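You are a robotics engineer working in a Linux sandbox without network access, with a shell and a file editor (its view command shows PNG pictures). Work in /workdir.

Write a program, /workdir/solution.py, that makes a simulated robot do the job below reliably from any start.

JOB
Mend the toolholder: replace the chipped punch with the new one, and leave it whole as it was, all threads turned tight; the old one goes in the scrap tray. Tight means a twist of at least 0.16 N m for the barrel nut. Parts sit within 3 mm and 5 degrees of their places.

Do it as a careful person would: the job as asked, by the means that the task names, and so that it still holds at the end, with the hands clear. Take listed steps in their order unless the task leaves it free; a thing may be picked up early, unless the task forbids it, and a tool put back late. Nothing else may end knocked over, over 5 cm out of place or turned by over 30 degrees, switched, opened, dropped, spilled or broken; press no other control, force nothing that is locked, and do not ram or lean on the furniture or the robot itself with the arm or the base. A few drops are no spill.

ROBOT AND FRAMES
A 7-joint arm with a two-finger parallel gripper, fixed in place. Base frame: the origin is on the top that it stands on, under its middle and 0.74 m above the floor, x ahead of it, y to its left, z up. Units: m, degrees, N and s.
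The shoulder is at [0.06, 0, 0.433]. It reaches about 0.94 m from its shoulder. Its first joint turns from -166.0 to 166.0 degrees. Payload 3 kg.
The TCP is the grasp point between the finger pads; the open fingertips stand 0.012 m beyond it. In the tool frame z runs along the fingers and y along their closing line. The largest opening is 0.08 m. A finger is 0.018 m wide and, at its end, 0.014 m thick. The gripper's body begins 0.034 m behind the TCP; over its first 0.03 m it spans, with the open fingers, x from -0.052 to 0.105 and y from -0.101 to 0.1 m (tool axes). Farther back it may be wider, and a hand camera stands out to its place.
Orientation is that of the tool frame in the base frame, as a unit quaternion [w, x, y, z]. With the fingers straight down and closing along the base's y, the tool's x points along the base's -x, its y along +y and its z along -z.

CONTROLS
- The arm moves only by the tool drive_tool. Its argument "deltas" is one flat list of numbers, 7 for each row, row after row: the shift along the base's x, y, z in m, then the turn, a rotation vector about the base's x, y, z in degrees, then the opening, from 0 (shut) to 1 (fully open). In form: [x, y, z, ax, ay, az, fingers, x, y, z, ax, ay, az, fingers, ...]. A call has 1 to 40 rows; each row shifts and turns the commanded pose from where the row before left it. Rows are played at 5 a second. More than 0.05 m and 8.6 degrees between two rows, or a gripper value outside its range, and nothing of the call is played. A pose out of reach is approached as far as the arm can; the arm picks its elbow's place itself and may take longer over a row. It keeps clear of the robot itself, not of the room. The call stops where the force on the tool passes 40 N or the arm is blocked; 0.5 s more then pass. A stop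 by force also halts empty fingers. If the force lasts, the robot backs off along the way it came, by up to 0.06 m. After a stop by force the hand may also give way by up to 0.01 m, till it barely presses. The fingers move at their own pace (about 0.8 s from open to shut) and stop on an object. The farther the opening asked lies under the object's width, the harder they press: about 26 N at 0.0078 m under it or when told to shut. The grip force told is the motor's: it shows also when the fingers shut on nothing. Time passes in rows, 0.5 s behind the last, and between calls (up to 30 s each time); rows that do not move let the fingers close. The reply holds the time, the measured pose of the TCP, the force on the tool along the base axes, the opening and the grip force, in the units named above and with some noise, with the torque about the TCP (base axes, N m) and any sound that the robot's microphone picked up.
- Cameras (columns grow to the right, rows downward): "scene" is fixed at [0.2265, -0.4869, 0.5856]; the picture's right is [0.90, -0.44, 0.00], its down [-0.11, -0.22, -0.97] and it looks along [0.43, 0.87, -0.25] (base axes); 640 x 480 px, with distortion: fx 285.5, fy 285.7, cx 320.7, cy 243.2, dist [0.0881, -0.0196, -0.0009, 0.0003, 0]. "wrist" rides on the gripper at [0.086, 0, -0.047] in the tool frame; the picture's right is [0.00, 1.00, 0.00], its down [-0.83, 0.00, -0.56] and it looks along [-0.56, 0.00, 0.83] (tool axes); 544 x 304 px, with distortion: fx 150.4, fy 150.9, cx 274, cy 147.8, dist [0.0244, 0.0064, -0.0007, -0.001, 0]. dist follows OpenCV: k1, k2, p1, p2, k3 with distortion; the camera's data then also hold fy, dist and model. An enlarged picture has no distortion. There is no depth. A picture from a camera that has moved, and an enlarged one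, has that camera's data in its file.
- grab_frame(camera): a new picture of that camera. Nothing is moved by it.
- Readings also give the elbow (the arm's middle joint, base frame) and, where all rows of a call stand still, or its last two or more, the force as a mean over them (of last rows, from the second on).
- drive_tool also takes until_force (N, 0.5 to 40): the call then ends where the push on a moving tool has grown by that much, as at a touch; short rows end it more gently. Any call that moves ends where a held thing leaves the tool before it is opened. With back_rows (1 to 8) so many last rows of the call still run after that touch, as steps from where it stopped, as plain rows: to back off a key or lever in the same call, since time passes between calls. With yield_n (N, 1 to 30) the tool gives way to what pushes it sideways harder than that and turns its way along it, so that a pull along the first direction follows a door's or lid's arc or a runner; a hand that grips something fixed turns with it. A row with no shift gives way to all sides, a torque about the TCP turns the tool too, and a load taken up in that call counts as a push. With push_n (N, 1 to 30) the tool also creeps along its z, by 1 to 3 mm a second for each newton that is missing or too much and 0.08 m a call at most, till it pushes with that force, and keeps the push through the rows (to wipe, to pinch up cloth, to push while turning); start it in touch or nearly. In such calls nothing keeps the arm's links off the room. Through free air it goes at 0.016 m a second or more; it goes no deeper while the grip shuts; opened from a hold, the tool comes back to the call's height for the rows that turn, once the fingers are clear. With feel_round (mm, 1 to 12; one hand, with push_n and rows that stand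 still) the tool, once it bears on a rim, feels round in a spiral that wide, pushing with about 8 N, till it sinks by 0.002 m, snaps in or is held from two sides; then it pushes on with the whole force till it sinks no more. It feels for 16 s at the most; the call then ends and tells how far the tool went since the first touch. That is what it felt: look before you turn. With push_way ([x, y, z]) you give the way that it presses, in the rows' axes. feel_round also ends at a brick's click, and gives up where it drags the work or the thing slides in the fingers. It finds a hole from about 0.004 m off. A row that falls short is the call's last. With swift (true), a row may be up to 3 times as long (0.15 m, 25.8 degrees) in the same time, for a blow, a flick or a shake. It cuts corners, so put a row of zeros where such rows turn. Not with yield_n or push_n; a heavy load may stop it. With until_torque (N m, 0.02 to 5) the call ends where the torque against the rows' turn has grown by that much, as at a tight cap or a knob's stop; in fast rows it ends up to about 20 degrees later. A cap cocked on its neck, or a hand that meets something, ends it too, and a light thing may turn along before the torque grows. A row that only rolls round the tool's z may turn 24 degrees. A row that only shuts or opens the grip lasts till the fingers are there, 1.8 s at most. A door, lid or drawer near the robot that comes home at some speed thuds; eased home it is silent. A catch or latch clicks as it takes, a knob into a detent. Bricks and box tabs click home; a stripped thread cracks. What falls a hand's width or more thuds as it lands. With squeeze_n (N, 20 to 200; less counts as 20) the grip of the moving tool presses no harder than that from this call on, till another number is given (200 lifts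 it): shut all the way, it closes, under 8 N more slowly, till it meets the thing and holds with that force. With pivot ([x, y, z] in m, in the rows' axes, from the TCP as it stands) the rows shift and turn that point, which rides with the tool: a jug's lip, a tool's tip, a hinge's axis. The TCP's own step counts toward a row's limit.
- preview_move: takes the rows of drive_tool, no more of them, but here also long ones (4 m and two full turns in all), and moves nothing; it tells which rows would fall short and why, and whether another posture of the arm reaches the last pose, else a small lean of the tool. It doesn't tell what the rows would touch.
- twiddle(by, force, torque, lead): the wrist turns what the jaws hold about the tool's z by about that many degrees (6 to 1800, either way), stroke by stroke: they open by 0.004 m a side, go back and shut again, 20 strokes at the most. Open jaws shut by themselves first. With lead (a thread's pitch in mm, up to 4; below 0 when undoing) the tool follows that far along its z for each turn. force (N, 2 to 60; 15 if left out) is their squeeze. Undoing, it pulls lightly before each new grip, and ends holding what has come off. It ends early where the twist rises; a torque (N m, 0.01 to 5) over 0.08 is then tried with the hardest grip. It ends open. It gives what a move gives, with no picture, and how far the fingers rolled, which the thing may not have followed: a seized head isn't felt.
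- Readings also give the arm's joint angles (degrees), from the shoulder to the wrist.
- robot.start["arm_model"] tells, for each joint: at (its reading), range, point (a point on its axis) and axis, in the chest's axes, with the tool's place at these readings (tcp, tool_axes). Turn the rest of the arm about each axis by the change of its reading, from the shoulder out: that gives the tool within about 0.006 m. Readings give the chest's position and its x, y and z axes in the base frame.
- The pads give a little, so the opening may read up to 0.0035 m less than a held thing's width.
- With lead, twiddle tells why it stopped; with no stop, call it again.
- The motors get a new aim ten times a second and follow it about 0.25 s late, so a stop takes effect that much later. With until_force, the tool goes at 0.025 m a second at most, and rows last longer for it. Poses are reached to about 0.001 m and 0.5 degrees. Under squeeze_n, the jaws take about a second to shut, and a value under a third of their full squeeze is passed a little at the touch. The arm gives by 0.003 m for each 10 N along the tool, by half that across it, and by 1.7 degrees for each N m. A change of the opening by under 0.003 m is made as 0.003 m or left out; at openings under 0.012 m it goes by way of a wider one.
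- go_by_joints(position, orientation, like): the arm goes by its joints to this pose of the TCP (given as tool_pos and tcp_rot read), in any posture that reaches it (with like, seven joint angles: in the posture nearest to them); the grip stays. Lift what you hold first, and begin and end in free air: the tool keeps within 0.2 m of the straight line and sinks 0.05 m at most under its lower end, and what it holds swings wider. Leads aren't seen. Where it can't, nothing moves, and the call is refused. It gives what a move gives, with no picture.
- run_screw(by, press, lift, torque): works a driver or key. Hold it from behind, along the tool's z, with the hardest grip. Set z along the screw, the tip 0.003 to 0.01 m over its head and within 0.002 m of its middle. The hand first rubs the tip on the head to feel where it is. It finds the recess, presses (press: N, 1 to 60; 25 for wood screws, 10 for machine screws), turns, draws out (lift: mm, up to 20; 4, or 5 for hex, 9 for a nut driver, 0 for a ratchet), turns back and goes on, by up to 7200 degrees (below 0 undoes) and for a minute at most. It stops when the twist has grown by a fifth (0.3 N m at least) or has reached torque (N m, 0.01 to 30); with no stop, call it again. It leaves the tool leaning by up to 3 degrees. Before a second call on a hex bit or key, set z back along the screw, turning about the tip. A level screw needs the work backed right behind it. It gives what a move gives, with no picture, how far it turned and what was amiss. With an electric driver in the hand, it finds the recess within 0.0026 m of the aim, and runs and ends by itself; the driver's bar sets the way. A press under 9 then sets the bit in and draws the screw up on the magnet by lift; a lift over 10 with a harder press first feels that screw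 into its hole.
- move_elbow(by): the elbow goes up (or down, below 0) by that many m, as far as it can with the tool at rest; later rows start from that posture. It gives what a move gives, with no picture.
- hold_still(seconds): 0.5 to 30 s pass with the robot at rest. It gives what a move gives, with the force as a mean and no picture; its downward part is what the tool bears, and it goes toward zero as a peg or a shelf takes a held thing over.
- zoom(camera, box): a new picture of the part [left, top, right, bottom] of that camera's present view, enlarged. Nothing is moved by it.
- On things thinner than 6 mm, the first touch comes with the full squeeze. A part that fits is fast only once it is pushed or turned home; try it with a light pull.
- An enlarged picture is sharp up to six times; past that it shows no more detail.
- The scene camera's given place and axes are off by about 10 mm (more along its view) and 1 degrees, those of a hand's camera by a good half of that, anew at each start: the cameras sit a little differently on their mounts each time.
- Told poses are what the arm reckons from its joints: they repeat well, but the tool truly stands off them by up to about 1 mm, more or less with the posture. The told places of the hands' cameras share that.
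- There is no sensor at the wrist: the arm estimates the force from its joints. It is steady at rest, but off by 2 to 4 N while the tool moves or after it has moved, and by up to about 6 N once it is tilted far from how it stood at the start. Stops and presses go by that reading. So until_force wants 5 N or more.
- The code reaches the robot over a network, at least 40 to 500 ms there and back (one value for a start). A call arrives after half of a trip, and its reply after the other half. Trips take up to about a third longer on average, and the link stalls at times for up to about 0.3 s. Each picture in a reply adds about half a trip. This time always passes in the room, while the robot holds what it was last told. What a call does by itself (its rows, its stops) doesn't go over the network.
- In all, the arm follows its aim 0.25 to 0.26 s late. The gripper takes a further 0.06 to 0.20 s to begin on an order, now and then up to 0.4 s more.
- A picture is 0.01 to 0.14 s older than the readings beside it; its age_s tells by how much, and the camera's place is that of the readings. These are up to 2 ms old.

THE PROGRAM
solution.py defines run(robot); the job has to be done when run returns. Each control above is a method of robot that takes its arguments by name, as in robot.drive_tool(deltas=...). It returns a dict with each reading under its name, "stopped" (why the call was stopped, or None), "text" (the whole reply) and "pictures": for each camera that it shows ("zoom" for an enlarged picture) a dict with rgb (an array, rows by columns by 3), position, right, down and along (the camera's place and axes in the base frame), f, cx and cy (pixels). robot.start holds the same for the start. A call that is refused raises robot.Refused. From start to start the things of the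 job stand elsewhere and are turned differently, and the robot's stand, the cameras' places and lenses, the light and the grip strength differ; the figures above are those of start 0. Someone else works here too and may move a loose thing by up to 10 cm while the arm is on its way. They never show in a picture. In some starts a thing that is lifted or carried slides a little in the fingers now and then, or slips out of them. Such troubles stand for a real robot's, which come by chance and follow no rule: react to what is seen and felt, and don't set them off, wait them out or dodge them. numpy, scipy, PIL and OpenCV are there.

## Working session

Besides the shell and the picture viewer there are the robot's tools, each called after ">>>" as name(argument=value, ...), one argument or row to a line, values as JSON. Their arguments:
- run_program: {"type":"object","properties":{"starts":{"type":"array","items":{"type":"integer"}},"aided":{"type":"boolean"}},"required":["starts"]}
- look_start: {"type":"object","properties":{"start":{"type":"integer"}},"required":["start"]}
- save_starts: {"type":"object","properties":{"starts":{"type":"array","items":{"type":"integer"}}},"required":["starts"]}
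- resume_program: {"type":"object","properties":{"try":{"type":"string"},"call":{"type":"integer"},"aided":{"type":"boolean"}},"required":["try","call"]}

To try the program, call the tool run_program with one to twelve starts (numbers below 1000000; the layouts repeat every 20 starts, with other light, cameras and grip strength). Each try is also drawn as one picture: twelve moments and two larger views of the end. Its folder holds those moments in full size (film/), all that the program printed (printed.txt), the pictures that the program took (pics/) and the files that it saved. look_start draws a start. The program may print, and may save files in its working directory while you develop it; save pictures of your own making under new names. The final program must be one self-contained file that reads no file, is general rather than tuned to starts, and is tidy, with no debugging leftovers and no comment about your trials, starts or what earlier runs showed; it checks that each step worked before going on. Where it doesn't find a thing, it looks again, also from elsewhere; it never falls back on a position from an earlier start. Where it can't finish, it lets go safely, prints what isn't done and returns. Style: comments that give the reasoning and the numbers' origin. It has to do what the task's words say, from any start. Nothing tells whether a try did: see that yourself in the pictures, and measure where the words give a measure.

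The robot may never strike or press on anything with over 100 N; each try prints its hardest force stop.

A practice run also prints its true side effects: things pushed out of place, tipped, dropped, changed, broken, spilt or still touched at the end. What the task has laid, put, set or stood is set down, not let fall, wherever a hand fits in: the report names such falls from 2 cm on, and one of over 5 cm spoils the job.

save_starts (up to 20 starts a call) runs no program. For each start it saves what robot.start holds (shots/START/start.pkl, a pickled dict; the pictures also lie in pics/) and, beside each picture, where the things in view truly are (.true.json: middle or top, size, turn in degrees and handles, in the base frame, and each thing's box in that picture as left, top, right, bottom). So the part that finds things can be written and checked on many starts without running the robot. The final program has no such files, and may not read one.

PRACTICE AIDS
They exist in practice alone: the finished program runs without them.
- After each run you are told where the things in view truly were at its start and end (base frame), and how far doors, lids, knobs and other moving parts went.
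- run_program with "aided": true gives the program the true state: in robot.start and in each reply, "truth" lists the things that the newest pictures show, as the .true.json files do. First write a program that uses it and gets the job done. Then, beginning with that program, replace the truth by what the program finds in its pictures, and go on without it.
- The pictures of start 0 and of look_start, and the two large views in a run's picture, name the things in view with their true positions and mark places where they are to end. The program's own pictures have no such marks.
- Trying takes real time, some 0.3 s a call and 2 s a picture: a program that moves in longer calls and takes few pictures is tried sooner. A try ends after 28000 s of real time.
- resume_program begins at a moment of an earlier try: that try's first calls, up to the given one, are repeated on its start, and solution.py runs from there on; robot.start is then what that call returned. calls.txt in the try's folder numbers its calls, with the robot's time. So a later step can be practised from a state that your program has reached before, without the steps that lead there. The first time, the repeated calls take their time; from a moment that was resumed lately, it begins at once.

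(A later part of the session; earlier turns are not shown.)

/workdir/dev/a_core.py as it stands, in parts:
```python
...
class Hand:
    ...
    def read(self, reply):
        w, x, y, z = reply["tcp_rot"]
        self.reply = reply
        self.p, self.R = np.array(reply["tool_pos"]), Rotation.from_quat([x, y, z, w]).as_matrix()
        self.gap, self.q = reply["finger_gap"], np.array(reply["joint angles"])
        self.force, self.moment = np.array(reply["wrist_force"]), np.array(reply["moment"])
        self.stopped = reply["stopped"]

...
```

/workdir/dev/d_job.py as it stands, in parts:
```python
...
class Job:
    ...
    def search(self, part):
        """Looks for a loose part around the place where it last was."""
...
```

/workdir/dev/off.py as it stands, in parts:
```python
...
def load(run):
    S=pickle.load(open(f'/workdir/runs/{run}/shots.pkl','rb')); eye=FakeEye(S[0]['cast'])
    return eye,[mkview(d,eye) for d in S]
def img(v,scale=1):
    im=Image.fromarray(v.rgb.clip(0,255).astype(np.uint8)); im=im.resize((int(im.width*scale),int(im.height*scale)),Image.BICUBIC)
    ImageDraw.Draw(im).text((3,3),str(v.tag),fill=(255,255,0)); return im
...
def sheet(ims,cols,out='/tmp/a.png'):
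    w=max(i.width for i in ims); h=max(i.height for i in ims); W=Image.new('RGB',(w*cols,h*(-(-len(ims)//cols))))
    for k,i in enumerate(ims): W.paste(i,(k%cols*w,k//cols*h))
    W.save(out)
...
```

>>> run_program(
  starts=[0,1,2,3,4,5,6,7,8,9,10,11],
  aided=true,
)

```text
start 0: the program ran to its end; ended at 430 s after 247 calls; force stops 0; side effects: none; picture: runs/019_start0/film.png
truly, at the start (base frame, m): new punch middle [0.196, 0.582, 0.05], turned 56.0 degrees; stripper nose middle [0.148, 0.481, 0.088], turned 45.0 degrees; barrel nut middle [0.148, 0.481, 0.06], turned 45.0 degrees; unit scrap top [0.294, 0.514, 0.004], turned 35.0 degrees; scrap tray middle [0.294, 0.514, 0.014], turned 35.0 degrees
truly, at the end (base frame, m): new punch middle [0.149, 0.481, 0.071], turned 55.0 degrees; stripper nose middle [0.149, 0.481, 0.087], turned 35.0 degrees; barrel nut middle [0.148, 0.481, 0.06], turned 161.0 degrees; chipped punch middle [0.305, 0.525, 0.011], turned -157.0 degrees; unit scrap top [0.294, 0.514, 0.004], turned 35.0 degrees; punch block middle [0.21, 0.602, 0.011], turned 56.0 degrees; scrap tray middle [0.294, 0.514, 0.014], turned 35.0 degrees; leaflet middle [0.035, 0.758, 0.133], turned 45.0 degrees
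Done; nut tightened with 0.38 N m.

start 1: the program ran to its end; ended at 452 s after 254 calls; force stops 0; side effects: none; picture: runs/019_start1/film.png
truly, at the start (base frame, m): new punch middle [0.303, 0.801, 0.05], turned 35.0 degrees; stripper nose middle [0.219, 0.622, 0.088], turned 45.0 degrees; barrel nut middle [0.219, 0.622, 0.06], turned 45.0 degrees; chipped punch middle [0.219, 0.622, 0.071], turned 45.0 degrees; unit scrap top [0.383, 0.66, 0.004], turned 109.0 degrees; punch plate middle [-0.127, 0.325, 0.011], turned 45.0 degrees; guide bush middle [-0.067, 0.265, 0.012], turned 45.0 degrees; leaflet middle [0.112, 0.875, 0.133], turned 56.0 degrees; guide bush middle [-0.113, 0.219, 0.012], turned 45.0 degrees; scrap tray middle [0.383, 0.66, 0.014], turned 109.0 degrees
truly, at the end (base frame, m): new punch middle [0.219, 0.622, 0.071], turned 35.0 degrees; stripper nose middle [0.219, 0.622, 0.087], turned -45.0 degrees; barrel nut middle [0.219, 0.622, 0.06], turned -135.0 degrees; chipped punch middle [0.386, 0.652, 0.011], turned 178.0 degrees; unit scrap top [0.383, 0.66, 0.004], turned 109.0 degrees; scrap tray middle [0.383, 0.66, 0.014], turned 109.0 degrees; leaflet middle [0.112, 0.875, 0.133], turned 56.0 degrees; punch block middle [0.323, 0.815, 0.011], turned 35.0 degrees
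Done; nut tightened with 0.48 N m.

start 2: the program ran to its end; ended at 413 s after 244 calls; force stops 0; side effects: none; picture: runs/019_start2/film.png
truly, at the start (base frame, m): new punch middle [0.294, 0.747, 0.05], turned 47.0 degrees; stripper nose middle [0.184, 0.587, 0.088], turned 45.0 degrees; barrel nut middle [0.184, 0.587, 0.06], turned 45.0 degrees; chipped punch middle [0.184, 0.587, 0.071], turned 45.0 degrees; unit scrap top [0.378, 0.601, 0.004], turned 33.0 degrees; scrap tray middle [0.378, 0.601, 0.014], turned 33.0 degrees
truly, at the end (base frame, m): new punch middle [0.184, 0.587, 0.071], turned 46.0 degrees; stripper nose middle [0.184, 0.587, 0.088], turned -75.0 degrees; barrel nut middle [0.184, 0.587, 0.06], turned -106.0 degrees; chipped punch middle [0.376, 0.59, 0.011], turned 123.0 degrees; unit scrap top [0.378, 0.601, 0.004], turned 33.0 degrees; leaflet middle [0.041, 0.789, 0.133], turned 39.0 degrees; scrap tray middle [0.378, 0.601, 0.014], turned 33.0 degrees; punch block middle [0.31, 0.764, 0.011], turned 47.0 degrees
Done; nut tightened with 0.35 N m.

start 3: the program ran to its end; ended at 441 s after 247 calls; force stops 0; side effects: none; picture: runs/019_start3/film.png
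truly, at the start (base frame, m): new punch middle [0.266, 0.743, 0.05], turned 64.0 degrees; stripper nose middle [0.184, 0.587, 0.088], turned 45.0 degrees; barrel nut middle [0.184, 0.587, 0.06], turned 45.0 degrees; chipped punch middle [0.184, 0.587, 0.071], turned 45.0 degrees; unit scrap top [0.401, 0.597, 0.004], turned 83.0 degrees; leaflet middle [-0.057, 0.656, 0.133], turned 50.0 degrees
truly, at the end (base frame, m): new punch middle [0.184, 0.587, 0.071], turned 65.0 degrees; stripper nose middle [0.184, 0.587, 0.087], turned -46.0 degrees; barrel nut middle [0.184, 0.587, 0.06], turned -136.0 degrees; chipped punch middle [0.403, 0.593, 0.011], turned 19.0 degrees; unit scrap top [0.401, 0.597, 0.004], turned 83.0 degrees; leaflet middle [-0.057, 0.656, 0.133], turned 50.0 degrees; punch block middle [0.276, 0.765, 0.011], turned 64.0 degrees; scrap tray middle [0.401, 0.597, 0.014], turned 83.0 degrees
Done; nut tightened with 0.37 N m.

start 4: the program ran to its end; ended at 188 s after 100 calls; force stops 0; side effects: none; picture: runs/019_start4/film.png
truly, at the start (base frame, m): new punch middle [0.332, 0.66, 0.05], turned 18.0 degrees; stripper nose middle [0.184, 0.516, 0.088], turned 45.0 degrees; barrel nut middle [0.184, 0.516, 0.06], turned 45.0 degrees; unit scrap top [0.323, 0.46, 0.004], turned -99.0 degrees; scrap tray middle [0.323, 0.46, 0.014], turned -99.0 degrees
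truly, at the end (base frame, m): new punch middle [0.332, 0.66, 0.05], turned 18.0 degrees; punch collar middle [0.184, 0.516, 0.046], turned 45.0 degrees; stripper spring middle [0.024, 0.446, 0.012], turned 145.0 degrees; stripper nose middle [0.105, 0.545, 0.011], turned 15.0 degrees; barrel nut middle [0.124, 0.626, 0.029], turned 165.0 degrees; chipped punch middle [0.184, 0.516, 0.071], turned 45.0 degrees; unit scrap top [0.323, 0.46, 0.004], turned -99.0 degrees; scrap tray middle [0.323, 0.46, 0.014], turned -99.0 degrees; punch block middle [0.355, 0.667, 0.011], turned 18.0 degrees; leaflet middle [0.063, 0.755, 0.133], turned 51.0 degrees
Not done: the punch collar could not be gripped

start 5: the program ran to its end; ended at 264 s after 153 calls; force stops 0; side effects: none; picture: runs/019_start5/film.png
truly, at the start (base frame, m): new punch middle [0.364, 0.806, 0.05], turned 45.0 degrees; stripper nose middle [0.254, 0.658, 0.088], turned 45.0 degrees; barrel nut middle [0.254, 0.658, 0.06], turned 45.0 degrees; chipped punch middle [0.254, 0.658, 0.071], turned 45.0 degrees; unit scrap top [0.22, 0.76, 0.004], turned 28.0 degrees
truly, at the end (base frame, m): new punch middle [0.254, 0.658, 0.071], turned 45.0 degrees; punch collar middle [0.254, 0.658, 0.046], turned 145.0 degrees; stripper spring middle [0.186, 0.558, 0.012], turned 45.0 degrees; stripper nose middle [0.086, 0.608, 0.011], turned 5.0 degrees; barrel nut middle [0.005, 0.658, 0.029], turned -112.0 degrees; chipped punch middle [0.213, 0.756, 0.011], turned -78.0 degrees; unit scrap top [0.22, 0.76, 0.004], turned 28.0 degrees; scrap tray middle [0.22, 0.76, 0.014], turned 28.0 degrees; punch block middle [0.38, 0.822, 0.011], turned 45.0 degrees; leaflet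 middle [0.102, 0.915, 0.133], turned 48.0 degrees
Not done: the punch collar is not in its place

start 6: the program ran to its end; ended at 253 s after 115 calls; force stops 0; side effects: none; picture: runs/019_start6/film.png
truly, at the start (base frame, m): new punch middle [0.327, 0.659, 0.05], turned 58.0 degrees; stripper nose middle [0.29, 0.552, 0.088], turned 45.0 degrees; barrel nut middle [0.29, 0.552, 0.06], turned 45.0 degrees; chipped punch middle [0.29, 0.552, 0.071], turned 45.0 degrees; unit scrap top [0.451, 0.483, 0.004], turned 44.0 degrees; scrap tray middle [0.451, 0.483, 0.014], turned 44.0 degrees
truly, at the end (base frame, m): new punch middle [0.327, 0.659, 0.05], turned 58.0 degrees; punch collar middle [0.24, 0.482, 0.007], turned -25.0 degrees; stripper nose middle [0.221, 0.381, 0.011], turned 45.0 degrees; chipped punch middle [0.29, 0.552, 0.071], turned 47.0 degrees; unit scrap top [0.451, 0.483, 0.004], turned 44.0 degrees; punch block middle [0.34, 0.679, 0.011], turned 58.0 degrees; scrap tray middle [0.451, 0.483, 0.014], turned 44.0 degrees; leaflet middle [0.213, 0.819, 0.133], turned 42.0 degrees
Not done: the chipped punch could not be gripped

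start 7: the program ran to its end; ended at 421 s after 240 calls; force stops 0; side effects: none; picture: runs/019_start7/film.png
truly, at the start (base frame, m): new punch middle [0.303, 0.559, 0.05], turned 35.0 degrees; stripper nose middle [0.184, 0.516, 0.088], turned 45.0 degrees; barrel nut middle [0.184, 0.516, 0.06], turned 45.0 degrees; chipped punch middle [0.184, 0.516, 0.071], turned 45.0 degrees; unit scrap top [0.126, 0.616, 0.004], turned 10.0 degrees; punch plate middle [-0.163, 0.219, 0.011], turned 45.0 degrees; scrap tray middle [0.126, 0.616, 0.014], turned 10.0 degrees; leaflet middle [-0.021, 0.734, 0.133], turned 45.0 degrees
truly, at the end (base frame, m): new punch middle [0.183, 0.516, 0.071], turned 34.0 degrees; stripper nose middle [0.183, 0.516, 0.087], turned 45.0 degrees; barrel nut middle [0.184, 0.516, 0.06], turned -165.0 degrees; chipped punch middle [0.137, 0.61, 0.011], turned 100.0 degrees; unit scrap top [0.126, 0.616, 0.004], turned 10.0 degrees; scrap tray middle [0.126, 0.616, 0.014], turned 10.0 degrees; punch block middle [0.323, 0.573, 0.011], turned 35.0 degrees; leaflet middle [-0.021, 0.734, 0.133], turned 45.0 degrees
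Done; nut tightened with 0.37 N m.

start 8: the program ran to its end; ended at 365 s after 197 calls; force stops 0; side effects: unit spring is still touched; picture: runs/019_start8/film.png
truly, at the start (base frame, m): new punch middle [0.316, 0.786, 0.05], turned 44.0 degrees; stripper nose middle [0.219, 0.622, 0.088], turned 45.0 degrees; barrel nut middle [0.219, 0.622, 0.06], turned 45.0 degrees; chipped punch middle [0.219, 0.622, 0.071], turned 45.0 degrees; unit scrap top [0.396, 0.704, 0.004], turned 41.0 degrees; scrap tray middle [0.396, 0.704, 0.014], turned 41.0 degrees; leaflet middle [0.096, 0.839, 0.133], turned 58.0 degrees; punch block middle [0.334, 0.803, 0.011], turned 44.0 degrees; punch plate middle [-0.127, 0.325, 0.011], turned 45.0 degrees
truly, at the end (base frame, m): new punch middle [0.201, 0.605, 0.065], turned 44.0 degrees; punch collar middle [0.21, 0.614, 0.052], turned 43.0 degrees; stripper spring middle [0.22, 0.622, 0.134], turned 75.0 degrees; stripper nose middle [0.13, 0.622, 0.011], turned -35.0 degrees; barrel nut middle [0.019, 0.532, 0.029], turned -125.0 degrees; chipped punch middle [0.396, 0.707, 0.011], turned 11.0 degrees; unit scrap top [0.396, 0.704, 0.004], turned 41.0 degrees; scrap tray middle [0.396, 0.704, 0.014], turned 41.0 degrees; leaflet middle [0.096, 0.839, 0.133], turned 58.0 degrees; punch block middle [0.333, 0.803, 0.011], turned 44.0 degrees
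Not done: the stripper spring does not go on

start 9: the program ran to its end; ended at 300 s after 154 calls; force stops 0; side effects: none; picture: runs/019_start9/film.png
truly, at the start (base frame, m): new punch middle [0.305, 0.7, 0.05], turned 40.0 degrees; stripper nose middle [0.219, 0.622, 0.088], turned 45.0 degrees; barrel nut middle [0.219, 0.622, 0.06], turned 45.0 degrees; chipped punch middle [0.219, 0.622, 0.071], turned 45.0 degrees; unit scrap top [0.195, 0.794, 0.004], turned -136.0 degrees; punch block middle [0.323, 0.716, 0.011], turned 40.0 degrees
truly, at the end (base frame, m): new punch middle [0.219, 0.622, 0.071], turned 40.0 degrees; punch collar middle [0.219, 0.622, 0.046], turned -105.0 degrees; stripper spring middle [0.219, 0.522, 0.012], turned -144.0 degrees; stripper nose middle [0.11, 0.622, 0.011], turned 35.0 degrees; barrel nut middle [0.03, 0.672, 0.029], turned 175.0 degrees; chipped punch middle [0.192, 0.794, 0.011], turned -25.0 degrees; punch block middle [0.323, 0.715, 0.011], turned 40.0 degrees; scrap tray middle [0.195, 0.794, 0.014], turned -136.0 degrees; leaflet middle [0.012, 0.855, 0.133], turned 45.0 degrees
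Not done: the punch collar is not in its place

start 10: the program ran to its end; ended at 427 s after 256 calls; force stops 0; side effects: none; picture: runs/019_start10/film.png
truly, at the start (base frame, m): new punch middle [0.722, 0.333, 0.05], turned -19.0 degrees; stripper nose middle [0.545, 0.285, 0.088], turned 0.0 degrees; barrel nut middle [0.545, 0.285, 0.06], turned 0.0 degrees; chipped punch middle [0.545, 0.285, 0.071], turned 0.0 degrees; unit scrap top [0.579, 0.392, 0.004], turned 38.0 degrees; scrap tray middle [0.579, 0.392, 0.014], turned 38.0 degrees; leaflet middle [0.537, 0.596, 0.133], turned 1.0 degrees; punch block middle [0.744, 0.325, 0.011], turned -19.0 degrees
truly, at the end (base frame, m): new punch middle [0.545, 0.284, 0.071], turned -18.0 degrees; stripper nose middle [0.545, 0.284, 0.087], turned -29.0 degrees; barrel nut middle [0.545, 0.285, 0.06], turned -175.0 degrees; chipped punch middle [0.576, 0.387, 0.011], turned 141.0 degrees; unit scrap top [0.579, 0.392, 0.004], turned 38.0 degrees; scrap tray middle [0.579, 0.392, 0.014], turned 38.0 degrees; punch block middle [0.744, 0.325, 0.011], turned -19.0 degrees; leaflet middle [0.537, 0.596, 0.133], turned 1.0 degrees
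Done; nut tightened with 0.29 N m.

start 11: the program ran to its end; ended at 267 s after 155 calls; force stops 0; side effects: none; picture: runs/019_start11/film.png
truly, at the start (base frame, m): new punch middle [0.259, 0.642, 0.05], turned 42.0 degrees; stripper nose middle [0.184, 0.516, 0.088], turned 45.0 degrees; barrel nut middle [0.184, 0.516, 0.06], turned 45.0 degrees; unit scrap top [0.341, 0.504, 0.004], turned 31.0 degrees; scrap tray middle [0.341, 0.504, 0.014], turned 31.0 degrees
truly, at the end (base frame, m): new punch middle [0.184, 0.517, 0.071], turned 43.0 degrees; punch collar middle [0.184, 0.517, 0.046], turned 44.0 degrees; stripper spring middle [0.174, 0.396, 0.012], turned 165.0 degrees; stripper nose middle [0.085, 0.526, 0.011], turned 45.0 degrees; barrel nut middle [-0.026, 0.435, 0.029], turned 145.0 degrees; chipped punch middle [0.337, 0.495, 0.011], turned 125.0 degrees; unit scrap top [0.341, 0.504, 0.004], turned 31.0 degrees; leaflet middle [0.049, 0.676, 0.133], turned 41.0 degrees; scrap tray middle [0.341, 0.504, 0.014], turned 31.0 degrees; punch block middle [0.276, 0.658, 0.011], turned 42.0 degrees
Not done: the punch collar is not in its place
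```

```bash
cd /workdir; for s in 4 5 6 9 11; do echo == $s; grep -v truth runs/019_start$s/log.txt | tail -7 | cut -c1-170; done; echo; grep -h -E "MOVED|SOUND|STOP" runs/019_*/log.txt | cut -c1-200 | head -30
```

```text
== 4
 85 168.2 held stripper spring foot [-13.4311   0.2098  13.6027] change [-0.079   0.0357  0.028   0.1119] like 0.79 0.6496 gap 0.0253
 88 173.8 touch stripper spring [ 0.1102 -0.4234  0.2852] stopped in row 7: the force on the tool changed by [ 1.  -0.8  3.4]
 91 176.4 sight stripper spring [0.0238 0.4455 0.0001] moved [ 0.1277 -0.6378  0.1449] like 0.90
 93 182.1 fitted punch collar [-0.2736 -0.1084  3.6345] like 0.52
 95 183.8 fitted punch collar [-0.3301 -0.0363  3.7326] like 0.52
 97 185.5 fitted punch collar [-0.0846  0.1179  4.077 ] like 0.52
 99 187.2 fitted punch collar [0.1876 0.1283 3.8841] like 0.52
== 5
139 242.8 sight punch collar [ 0.2544  0.5577 -0.0002] moved [ 0.2186 -0.1947 -0.1667] like 0.89
142 246.8 gripped punch collar 0.0293 45.1 [0.4173 0.0528 0.7   ]
143 248.4 lifted punch collar True None 0.0293 [-1.4 -0.1 -1. ]
144 248.4 held punch collar foot [-11.4208  -0.1403  11.4669] change [ 0.2123  0.0788 -0.5202  0.6806] like 0.85 0.6027 gap 0.0293
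146 251.9 held punch collar foot [-11.3787  -0.1575  11.4699] change [ 0.0421 -0.0172  0.0029 -0.162 ] like 0.86 0.7099 gap 0.0293
149 260.1 touch punch collar [-0.3735  0.289  -0.2551] stopped in row 8: the force on the tool changed by [-1.2  0.5  1.8]
152 263.4 fitted punch collar [-0.0741 -0.1501 -4.2426] like 0.57
== 6
100 228.8 held punch collar foot [-11.5741   0.0378  11.3569] change [-0.0952 -0.0309 -0.0649  0.5078] like 0.86 0.7489 gap 0.0295
103 235.8 touch punch collar [0.2172 0.0111 0.1846] stopped in row 7: the force on the tool changed by [ 0.2  0.4 -1.2]
106 239.0 sight punch collar [0.2389 0.4823 0.0003] moved [-0.0968  0.2402  0.3292] like 0.79
108 243.8 fitted chipped punch [0.244  0.2319 8.2593] like 0.70
110 246.3 fitted chipped punch [0.2805 0.2129 8.25  ] like 0.72
112 248.9 fitted chipped punch [0.0488 0.1516 7.6355] like 0.65
114 251.3 fitted chipped punch [0.2879 0.3936 4.1222] like 0.58
== 9
140 274.7 sight punch collar [0.1599 0.5617 0.    ] moved [ 0.1011 -0.1131  0.0087] like 0.78
143 279.4 gripped punch collar 0.0291 41.1 [-0.2265  0.826  -0.1   ]
144 281.1 lifted punch collar True None 0.0291 [ 0.3 -0.4 -2.9]
145 281.1 held punch collar foot [-11.8088   0.2305  11.0824] change [-0.3386 -0.5695  0.0671  0.133 ] like 0.71 0.6499 gap 0.0291
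147 286.5 held punch collar foot [-11.6447   0.1872  11.1482] change [ 0.1641 -0.0432  0.0657 -0.2727] like 0.70 0.6595 gap 0.0291
150 295.4 touch punch collar [-0.4326 -0.3561 -0.4161] stopped in row 8: the force on the tool changed by [-2.1  0.6  0.3]
153 298.9 fitted punch collar [-0.0348 -0.4911  4.3709] like 0.48
== 11
141 243.2 sight punch collar [ 0.1245  0.457  -0.0002] moved [-0.186   0.1793 -0.2178] like 0.80
144 247.4 gripped punch collar 0.0294 36.9 [0.0659 0.0513 0.    ]
145 249.0 lifted punch collar True None 0.0294 [-1.6 -0.5  0.9]
146 249.0 held punch collar foot [-13.259   -0.2237  10.9016] change [-1.8744 -0.1914 -0.341   3.0353] like 0.80 0.7357 gap 0.0294
148 254.4 held punch collar foot [-12.2374  -0.199   10.9875] change [ 1.0216  0.0247  0.0859 -2.995 ] like 0.76 0.7603 gap 0.0294
151 263.0 touch punch collar [ 0.0086  0.1157 -0.4231] stopped in row 9: the force on the tool changed by [ 1.  -1.3  1.6]
154 266.4 fitted punch collar [-0.1004  0.6397  3.2449] like 0.51
```

```bash
cd /workdir && tail -62 runs/019_start8/log.txt | cut -c1-180
```

```text
          truth punch collar [0.24, 0.553, 0.007] tilt 0 yaw 45.0
106 191.9 sight punch collar [0.2403 0.5524 0.    ] moved [0.4295 0.5064 0.0256] like 0.79
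          truth chipped punch [0.219, 0.622, 0.071] tilt 0 yaw 45.0
108 196.7 fitted chipped punch [-0.6392 -0.2708  0.9806] like 0.77
111 202.4 gripped chipped punch 0.011 42 [-0.1766  0.2428  0.    ]
112 204.0 lifted chipped punch True None 0.011 [-0.8  0.8 -0.6]
          truth chipped punch [0.22, 0.622, 0.102] tilt 0 yaw 45.0
113 204.0 held chipped punch foot [-48.9802   0.8167  27.7339] change [-5.6776  0.5082  2.7363 -0.1411] like 0.44 0.4899 gap 0.011
          truth chipped punch [0.396, 0.701, 0.095] tilt 60 yaw 6.0
115 209.9 held chipped punch foot [-48.7323  -0.0878  27.9841] change [ 0.2479 -0.9044  0.2501  0.9589] like 0.43 0.4788 gap 0.011
116 209.9 tray [ 0.3979  0.7042 41.1678]
119 216.8 touch chipped punch [-1.7144 -3.7997  4.1676] None [ 0.9 -2.1  0.6]
          truth chipped punch [0.393, 0.698, 0.096] tilt 71 yaw -130.0
121 224.1 held chipped punch foot [-42.6372  -0.1041  24.551 ] change [ 6.0951 -0.0164 -3.4331 -0.6741] like 0.67 0.708 gap 0.0108
122 224.1 tray [ 0.3949  0.7002 40.1466]
125 230.8 touch chipped punch [-0.1632  0.928  -0.8424] stopped in row 9: the force on the tool changed by [ 0.9 -0.4  2.8]
          truth new punch [0.316, 0.786, 0.05] tilt 0 yaw 44.0
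130 237.5 sight new punch [0.3169 0.786  0.0097] moved [-0.9789 -0.8758 -0.3168] like 0.72
133 242.9 gripped new punch 0.0115 42 [0.0024 0.6185 0.1   ]
134 244.6 lifted new punch True None 0.0115 [ 0.6 -0.2  0.5]
          truth new punch [0.316, 0.786, 0.08] tilt 0 yaw 44.0
135 244.6 held new punch foot [14.6918 -0.1201 54.1138] change [-0.0326 -0.0459 -0.0229 -1.2892] like 0.70 0.697 gap 0.0115
          truth new punch [0.219, 0.621, 0.089] tilt 1 yaw 44.0
137 249.6 held new punch foot [14.6583 -0.2062 54.1222] change [-0.0336 -0.086   0.0084  0.0704] like 0.69 0.7417 gap 0.0115
140 254.8 touch new punch [0.2734 0.2511 0.2376] stopped in row 6: the force on the tool changed by [-1.2 -1.   3.9]
          truth new punch [0.219, 0.622, 0.071] tilt 0 yaw 44.0
143 257.8 fitted new punch [ 0.0352  0.1097 -0.3131] like 0.72
          truth punch collar [0.24, 0.553, 0.007] tilt 0 yaw 45.0
145 265.0 sight punch collar [ 0.2403  0.5519 -0.    ] moved [-0.0552 -0.4254 -0.0354] like 0.72
148 269.4 gripped punch collar 0.0293 42.2 [-0.1509  0.2617  0.    ]
149 271.0 lifted punch collar True None 0.0293 [ 0.4 -0.7 -2.1]
          truth punch collar [0.24, 0.553, 0.037] tilt 0 yaw 46.0
150 271.0 held punch collar foot [-11.3041  -0.1301  11.6264] change [ 0.2077 -0.0396  0.5106  0.412 ] like 0.74 0.7342 gap 0.0293
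          truth punch collar [0.219, 0.623, 0.128] tilt 0 yaw 45.0
152 274.8 held punch collar foot [-11.233   -0.1304  11.6199] change [ 0.0711 -0.0003 -0.0065 -0.0824] like 0.76 0.7355 gap 0.0293
155 283.6 touch punch collar [ 0.0588  0.2784 -0.1576] stopped in row 8: the force on the tool changed by [-0.3 -0.7  2.9]
          truth punch collar [0.22, 0.623, 0.046] tilt 0 yaw 45.0
158 286.8 fitted punch collar [ 0.1823  0.1242 -0.5186] like 0.55
          truth stripper spring [0.17, 0.552, 0.012] tilt 0 yaw 75.0
161 299.8 sight stripper spring [0.1699 0.5513 0.0003] moved [-0.2598 -0.2462  0.2953] like 0.89
164 304.4 gripped stripper spring 0.0252 42.3 [-0.4284 -0.2249  0.1   ]
165 306.0 lifted stripper spring True None 0.0252 [-0.7  0.9  0.5]
          truth stripper spring [0.169, 0.551, 0.042] tilt 0 yaw 75.0
166 306.0 held stripper spring foot [-13.7273  -0.044   13.3488] change [-0.6247 -0.0864 -0.5566  0.2979] like 0.85 0.71 gap 0.0252
          truth stripper spring [0.219, 0.622, 0.133] tilt 0 yaw 75.0
168 309.8 held stripper spring foot [-15.9023   0.0826  12.5475] change [-2.175   0.1267 -0.8013  4.8676] like 0.80 0.7005 gap 0.0252
170 315.0 touch stripper spring [-1.0459 -0.675  20.051 ] stopped in row 16: the force on the tool changed b [-0.8  0.5  0.4]
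          truth stripper spring [0.221, 0.624, 0.135] tilt 6 yaw 75.0
173 318.8 held stripper spring foot [-16.2388   0.0456  12.4342] change [-0.3365 -0.0371 -0.1133  0.7098] like 0.87 0.7357 gap 0.0252
175 323.8 touch stripper spring [-1.5075 -0.9783 23.2563] stopped in row 15: the force on the tool changed b [-1.2  0.8 -0.5]
          truth stripper spring [0.223, 0.624, 0.135] tilt 7 yaw 75.0
178 327.6 held stripper spring foot [-16.1903   0.0481  12.3801] change [ 0.0485  0.0025 -0.0541  0.0334] like 0.89 0.7368 gap 0.0252
180 333.3 touch stripper spring [ 1.3945  0.3201 13.0276] stopped in row 18: the force on the tool changed b [0.6 0.5 3.4]
          truth stripper spring [0.218, 0.622, 0.133] tilt 6 yaw 75.0
183 337.3 held stripper spring foot [-16.385    0.0373  12.3115] change [-0.1946 -0.0108 -0.0685  0.3862] like 0.89 0.752 gap 0.0252
185 342.9 touch stripper spring [-0.2415  0.2041 12.515 ] stopped in row 18: the force on the tool changed b [ 0.5 -0.3  2.7]
          truth stripper spring [0.22, 0.624, 0.134] tilt 7 yaw 75.0
188 346.9 held stripper spring foot [-16.3448   0.0171  12.295 ] change [ 0.0402 -0.0202 -0.0165 -0.0015] like 0.89 0.7462 gap 0.0252
190 352.4 touch stripper spring [-1.9455 -1.273  13.5567] stopped in row 17: the force on the tool changed b [-1.6 -1.9  2. ]
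          truth stripper spring [0.222, 0.623, 0.134] tilt 7 yaw 75.0
193 356.4 held stripper spring foot [-16.2901   0.0233  12.2964] change [ 0.0546  0.0063  0.0014 -0.0594] like 0.88 0.7354 gap 0.0252
195 361.9 touch stripper spring [-1.7307  0.5313 13.3992] stopped in row 18: the force on the tool changed b [-0.6  0.2  3.1]
```

View /workdir/runs/019_start8/film.png

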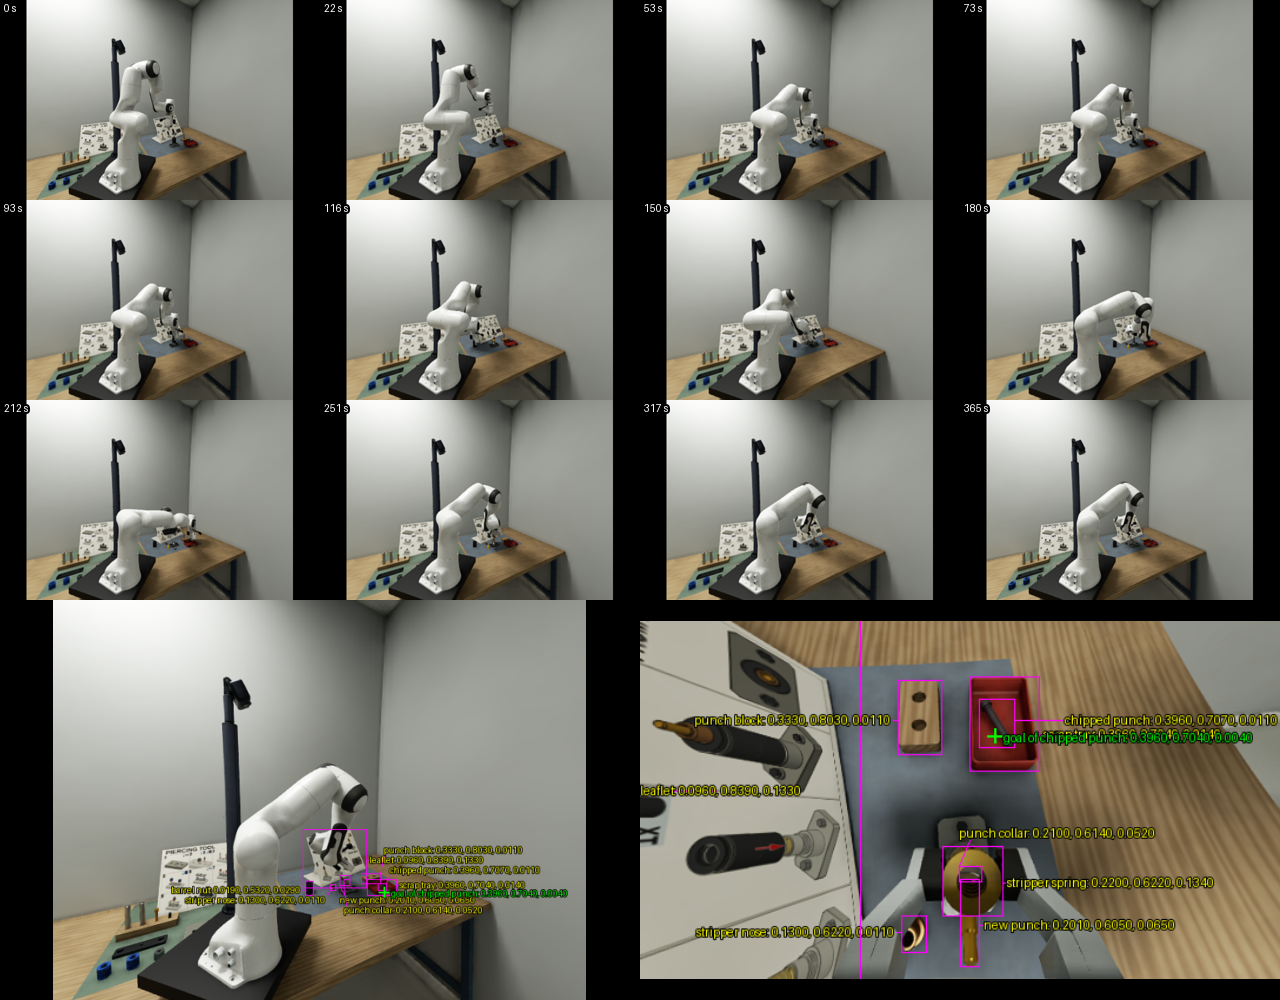

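```bash
cd /workdir && for s in 0 1 2 3 4 5 6 7 8 9 10 11; do grep -E " held " runs/019_start$s/log.txt | python3 -c "
import sys,re
o=[]
for l in sys.stdin:
    m=re.search(r'held (.*) foot.*change \[(.*)\] like (\S+)',l); c=[float(x) for x in m.group(2).split()]
    if max(abs(c[0]),abs(c[2]))>1.2 or abs(c[3])>1.5 or float(m.group(3))<.5: o.append('%s %s %s %s'%(l.split()[0],m.group(1).split()[-1],[round(x,1) for x in c],m.group(3)))
print($s,' | '.join(o))"; done; grep -h -E "twist" runs/019_start{0,1,2,3,7,10}/log.txt | cut -c1-170
```

```text
0 68 nose [-1.4, -0.2, 0.7, 0.6] 0.71 | 85 spring [-1.6, 0.0, -1.2, 4.8] 0.84 | 115 punch [-5.2, -0.3, 6.4, -0.7] 0.76 | 117 punch [-6.4, 0.5, 1.2, -0.7] 0.70 | 131 punch [-0.7, 0.1, 1.2, -1.0] 0.73 | 148 collar [-0.7, -0.0, -0.0, 2.0] 0.80 | 163 spring [-1.7, -0.0, -0.6, 3.9] 0.69
1 68 nose [-2.2, -0.5, 0.6, 0.2] 0.77 | 116 punch [2.1, 0.2, -1.1, -0.1] 0.55 | 118 punch [-1.2, -0.1, 0.6, 0.3] 0.50 | 188 nose [-1.3, -0.1, 0.9, 0.1] 0.73
2 113 punch [1.8, -0.1, -0.9, 0.4] 0.59 | 115 punch [-5.3, 0.1, 3.2, 1.3] 0.62 | 161 spring [0.4, 0.0, -1.0, 3.0] 0.75
3 114 punch [1.6, 0.4, -0.7, -0.3] 0.68 | 116 punch [-4.3, -0.2, 1.6, 0.7] 0.65 | 166 spring [-1.5, 0.6, -1.3, 4.8] 0.78
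4 53 nut [-0.9, 0.1, -1.4, 0.4] 0.78 | 68 nose [-1.4, 0.3, 0.4, 0.0] 0.75
5 83 spring [-1.6, -0.4, -0.8, 5.8] 0.84
6 53 nut [-1.4, 0.7, 0.4, 0.5] 0.81 | 68 nose [-1.2, 0.4, 1.0, 0.4] 0.74 | 83 spring [-4.6, -0.2, 0.9, 6.1] 0.85 | 85 spring [1.5, 0.0, -0.4, -1.0] 0.86
7 53 nut [-1.4, 0.1, 0.9, 0.2] 0.75 | 68 nose [-1.5, 0.2, 0.9, 0.5] 0.73
8 113 punch [-5.7, 0.5, 2.7, -0.1] 0.44 | 115 punch [0.2, -0.9, 0.3, 1.0] 0.43 | 121 punch [6.1, -0.0, -3.4, -0.7] 0.67 | 168 spring [-2.2, 0.1, -0.8, 4.9] 0.80
9 53 nut [-1.5, -0.3, -0.4, 0.1] 0.78 | 68 nose [-1.2, -0.2, 0.7, 0.6] 0.73 | 83 spring [-2.3, 0.1, 1.1, 0.6] 0.89 | 114 punch [-4.8, 0.3, 2.9, 0.0] 0.66
10 53 nut [-1.3, -0.3, 0.8, 0.3] 0.79 | 68 nose [-1.8, 0.2, 0.9, 0.6] 0.74 | 162 collar [-1.8, -0.6, 0.1, 3.7] 0.79 | 193 nose [-1.3, 0.1, 0.9, 0.2] 0.73
11 68 nose [-1.2, -0.5, 0.5, -0.0] 0.73 | 100 collar [-0.9, -0.0, 0.0, 2.3] 0.80 | 131 punch [-0.7, -0.4, 1.1, -1.8] 0.74 | 146 collar [-1.9, -0.2, -0.3, 3.0] 0.80 | 148 collar [1.0, 0.0, 0.1, -3.0] 0.76
229 412.1 twist 1091 0.035 0.0325 [-0.05 -0.02  0.09  0.11]
242 424.1 twist 1131 0.035 0.4108 [0.6  0.3  0.41 0.45 0.48 0.56 0.29 0.31 0.39 0.4  0.44 0.3 ]
249 446.7 twist 1106 0.111 0.5883 [0.7  0.73 0.52 0.54 0.67 0.75 0.62 0.46 0.25 0.48 0.67 0.67]
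224 391.7 twist 1015 0.085 0.1725 [0.23 0.08 0.24 0.14]
239 407.8 twist 1099 0.085 0.4392 [0.52 0.26 0.4  0.57 0.61 0.27 0.41 0.57 0.56 0.36 0.36 0.38]
242 435.3 twist 1096 -0.176 0.1975 [-0.06 -0.03  0.1   0.06  0.17  0.28  0.25  0.27  0.38  0.26  0.34  0.35]
235 415.4 twist 1109 -0.06 0.3125 [0.09 0.13 0.21 0.23 0.17 0.19 0.21 0.34 0.47 0.68 0.68 0.35]
251 421.9 twist 1100 0.147 0.4417 [0.08 0.15 0.45 0.47 0.68 0.48 0.32 0.55 0.46 0.55 0.55 0.56]
```

```bash
cd /workdir && cat > /tmp/t5.py <<'E'
exec(open('/workdir/dev/off.py').read())
ims=[]
for s,c in [(0,85),(0,163),(5,83),(6,83),(8,168),(8,166),(10,162),(11,146)]:
    eye,V=load(f'019_start{s}'); S=pickle.load(open(f'/workdir/runs/019_start{s}/shots.pkl','rb'))
    for v,d in zip(V,S):
        if d['call']==c:
            n=v.tag[:-5]; t=v.truth[n]; print(s,c,n,t['centre'],t.get('tilt'),t['yaw'], ((np.array(t['centre'])-v.tool_p)@v.tool_R*1000).round(1)); v.tag+=' %d %d'%(s,c); ims.append(img(v,1.4))
sheet(ims,2)
print(t)
E
python3 /tmp/t5.py
```

```text
0 85 stripper spring [0.038, 0.47, 0.024] 0 95.0 [-5.8  0.3  4.6]
0 163 stripper spring [0.149, 0.481, 0.133] 0 95.0 [-5.1  0.4  5.2]
5 83 stripper spring [0.255, 0.658, 0.137] 0 45.0 [-4.9  0.   5. ]
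6 83 stripper spring [0.29, 0.552, 0.135] 0 44.0 [-5.7  0.6  7.1]
8 168 stripper spring [0.219, 0.622, 0.133] 0 75.0 [-5.4 -1.   4.5]
8 166 stripper spring [0.169, 0.551, 0.042] 0 75.0 [-5.9 -0.6  4.3]
10 162 punch collar [0.456, 0.224, 0.036] 0 100.0 [-6.7  0.4  7. ]
11 146 punch collar [0.124, 0.456, 0.037] 0 -35.0 [-7.3  0.3  5.7]
{'name': 'punch collar', 'centre': [0.124, 0.456, 0.037], 'size': [0.03, 0.03, 0.014], 'yaw': -35.0, 'tilt': 0, 'foot_top_z': [0.03, 0.044]}
```

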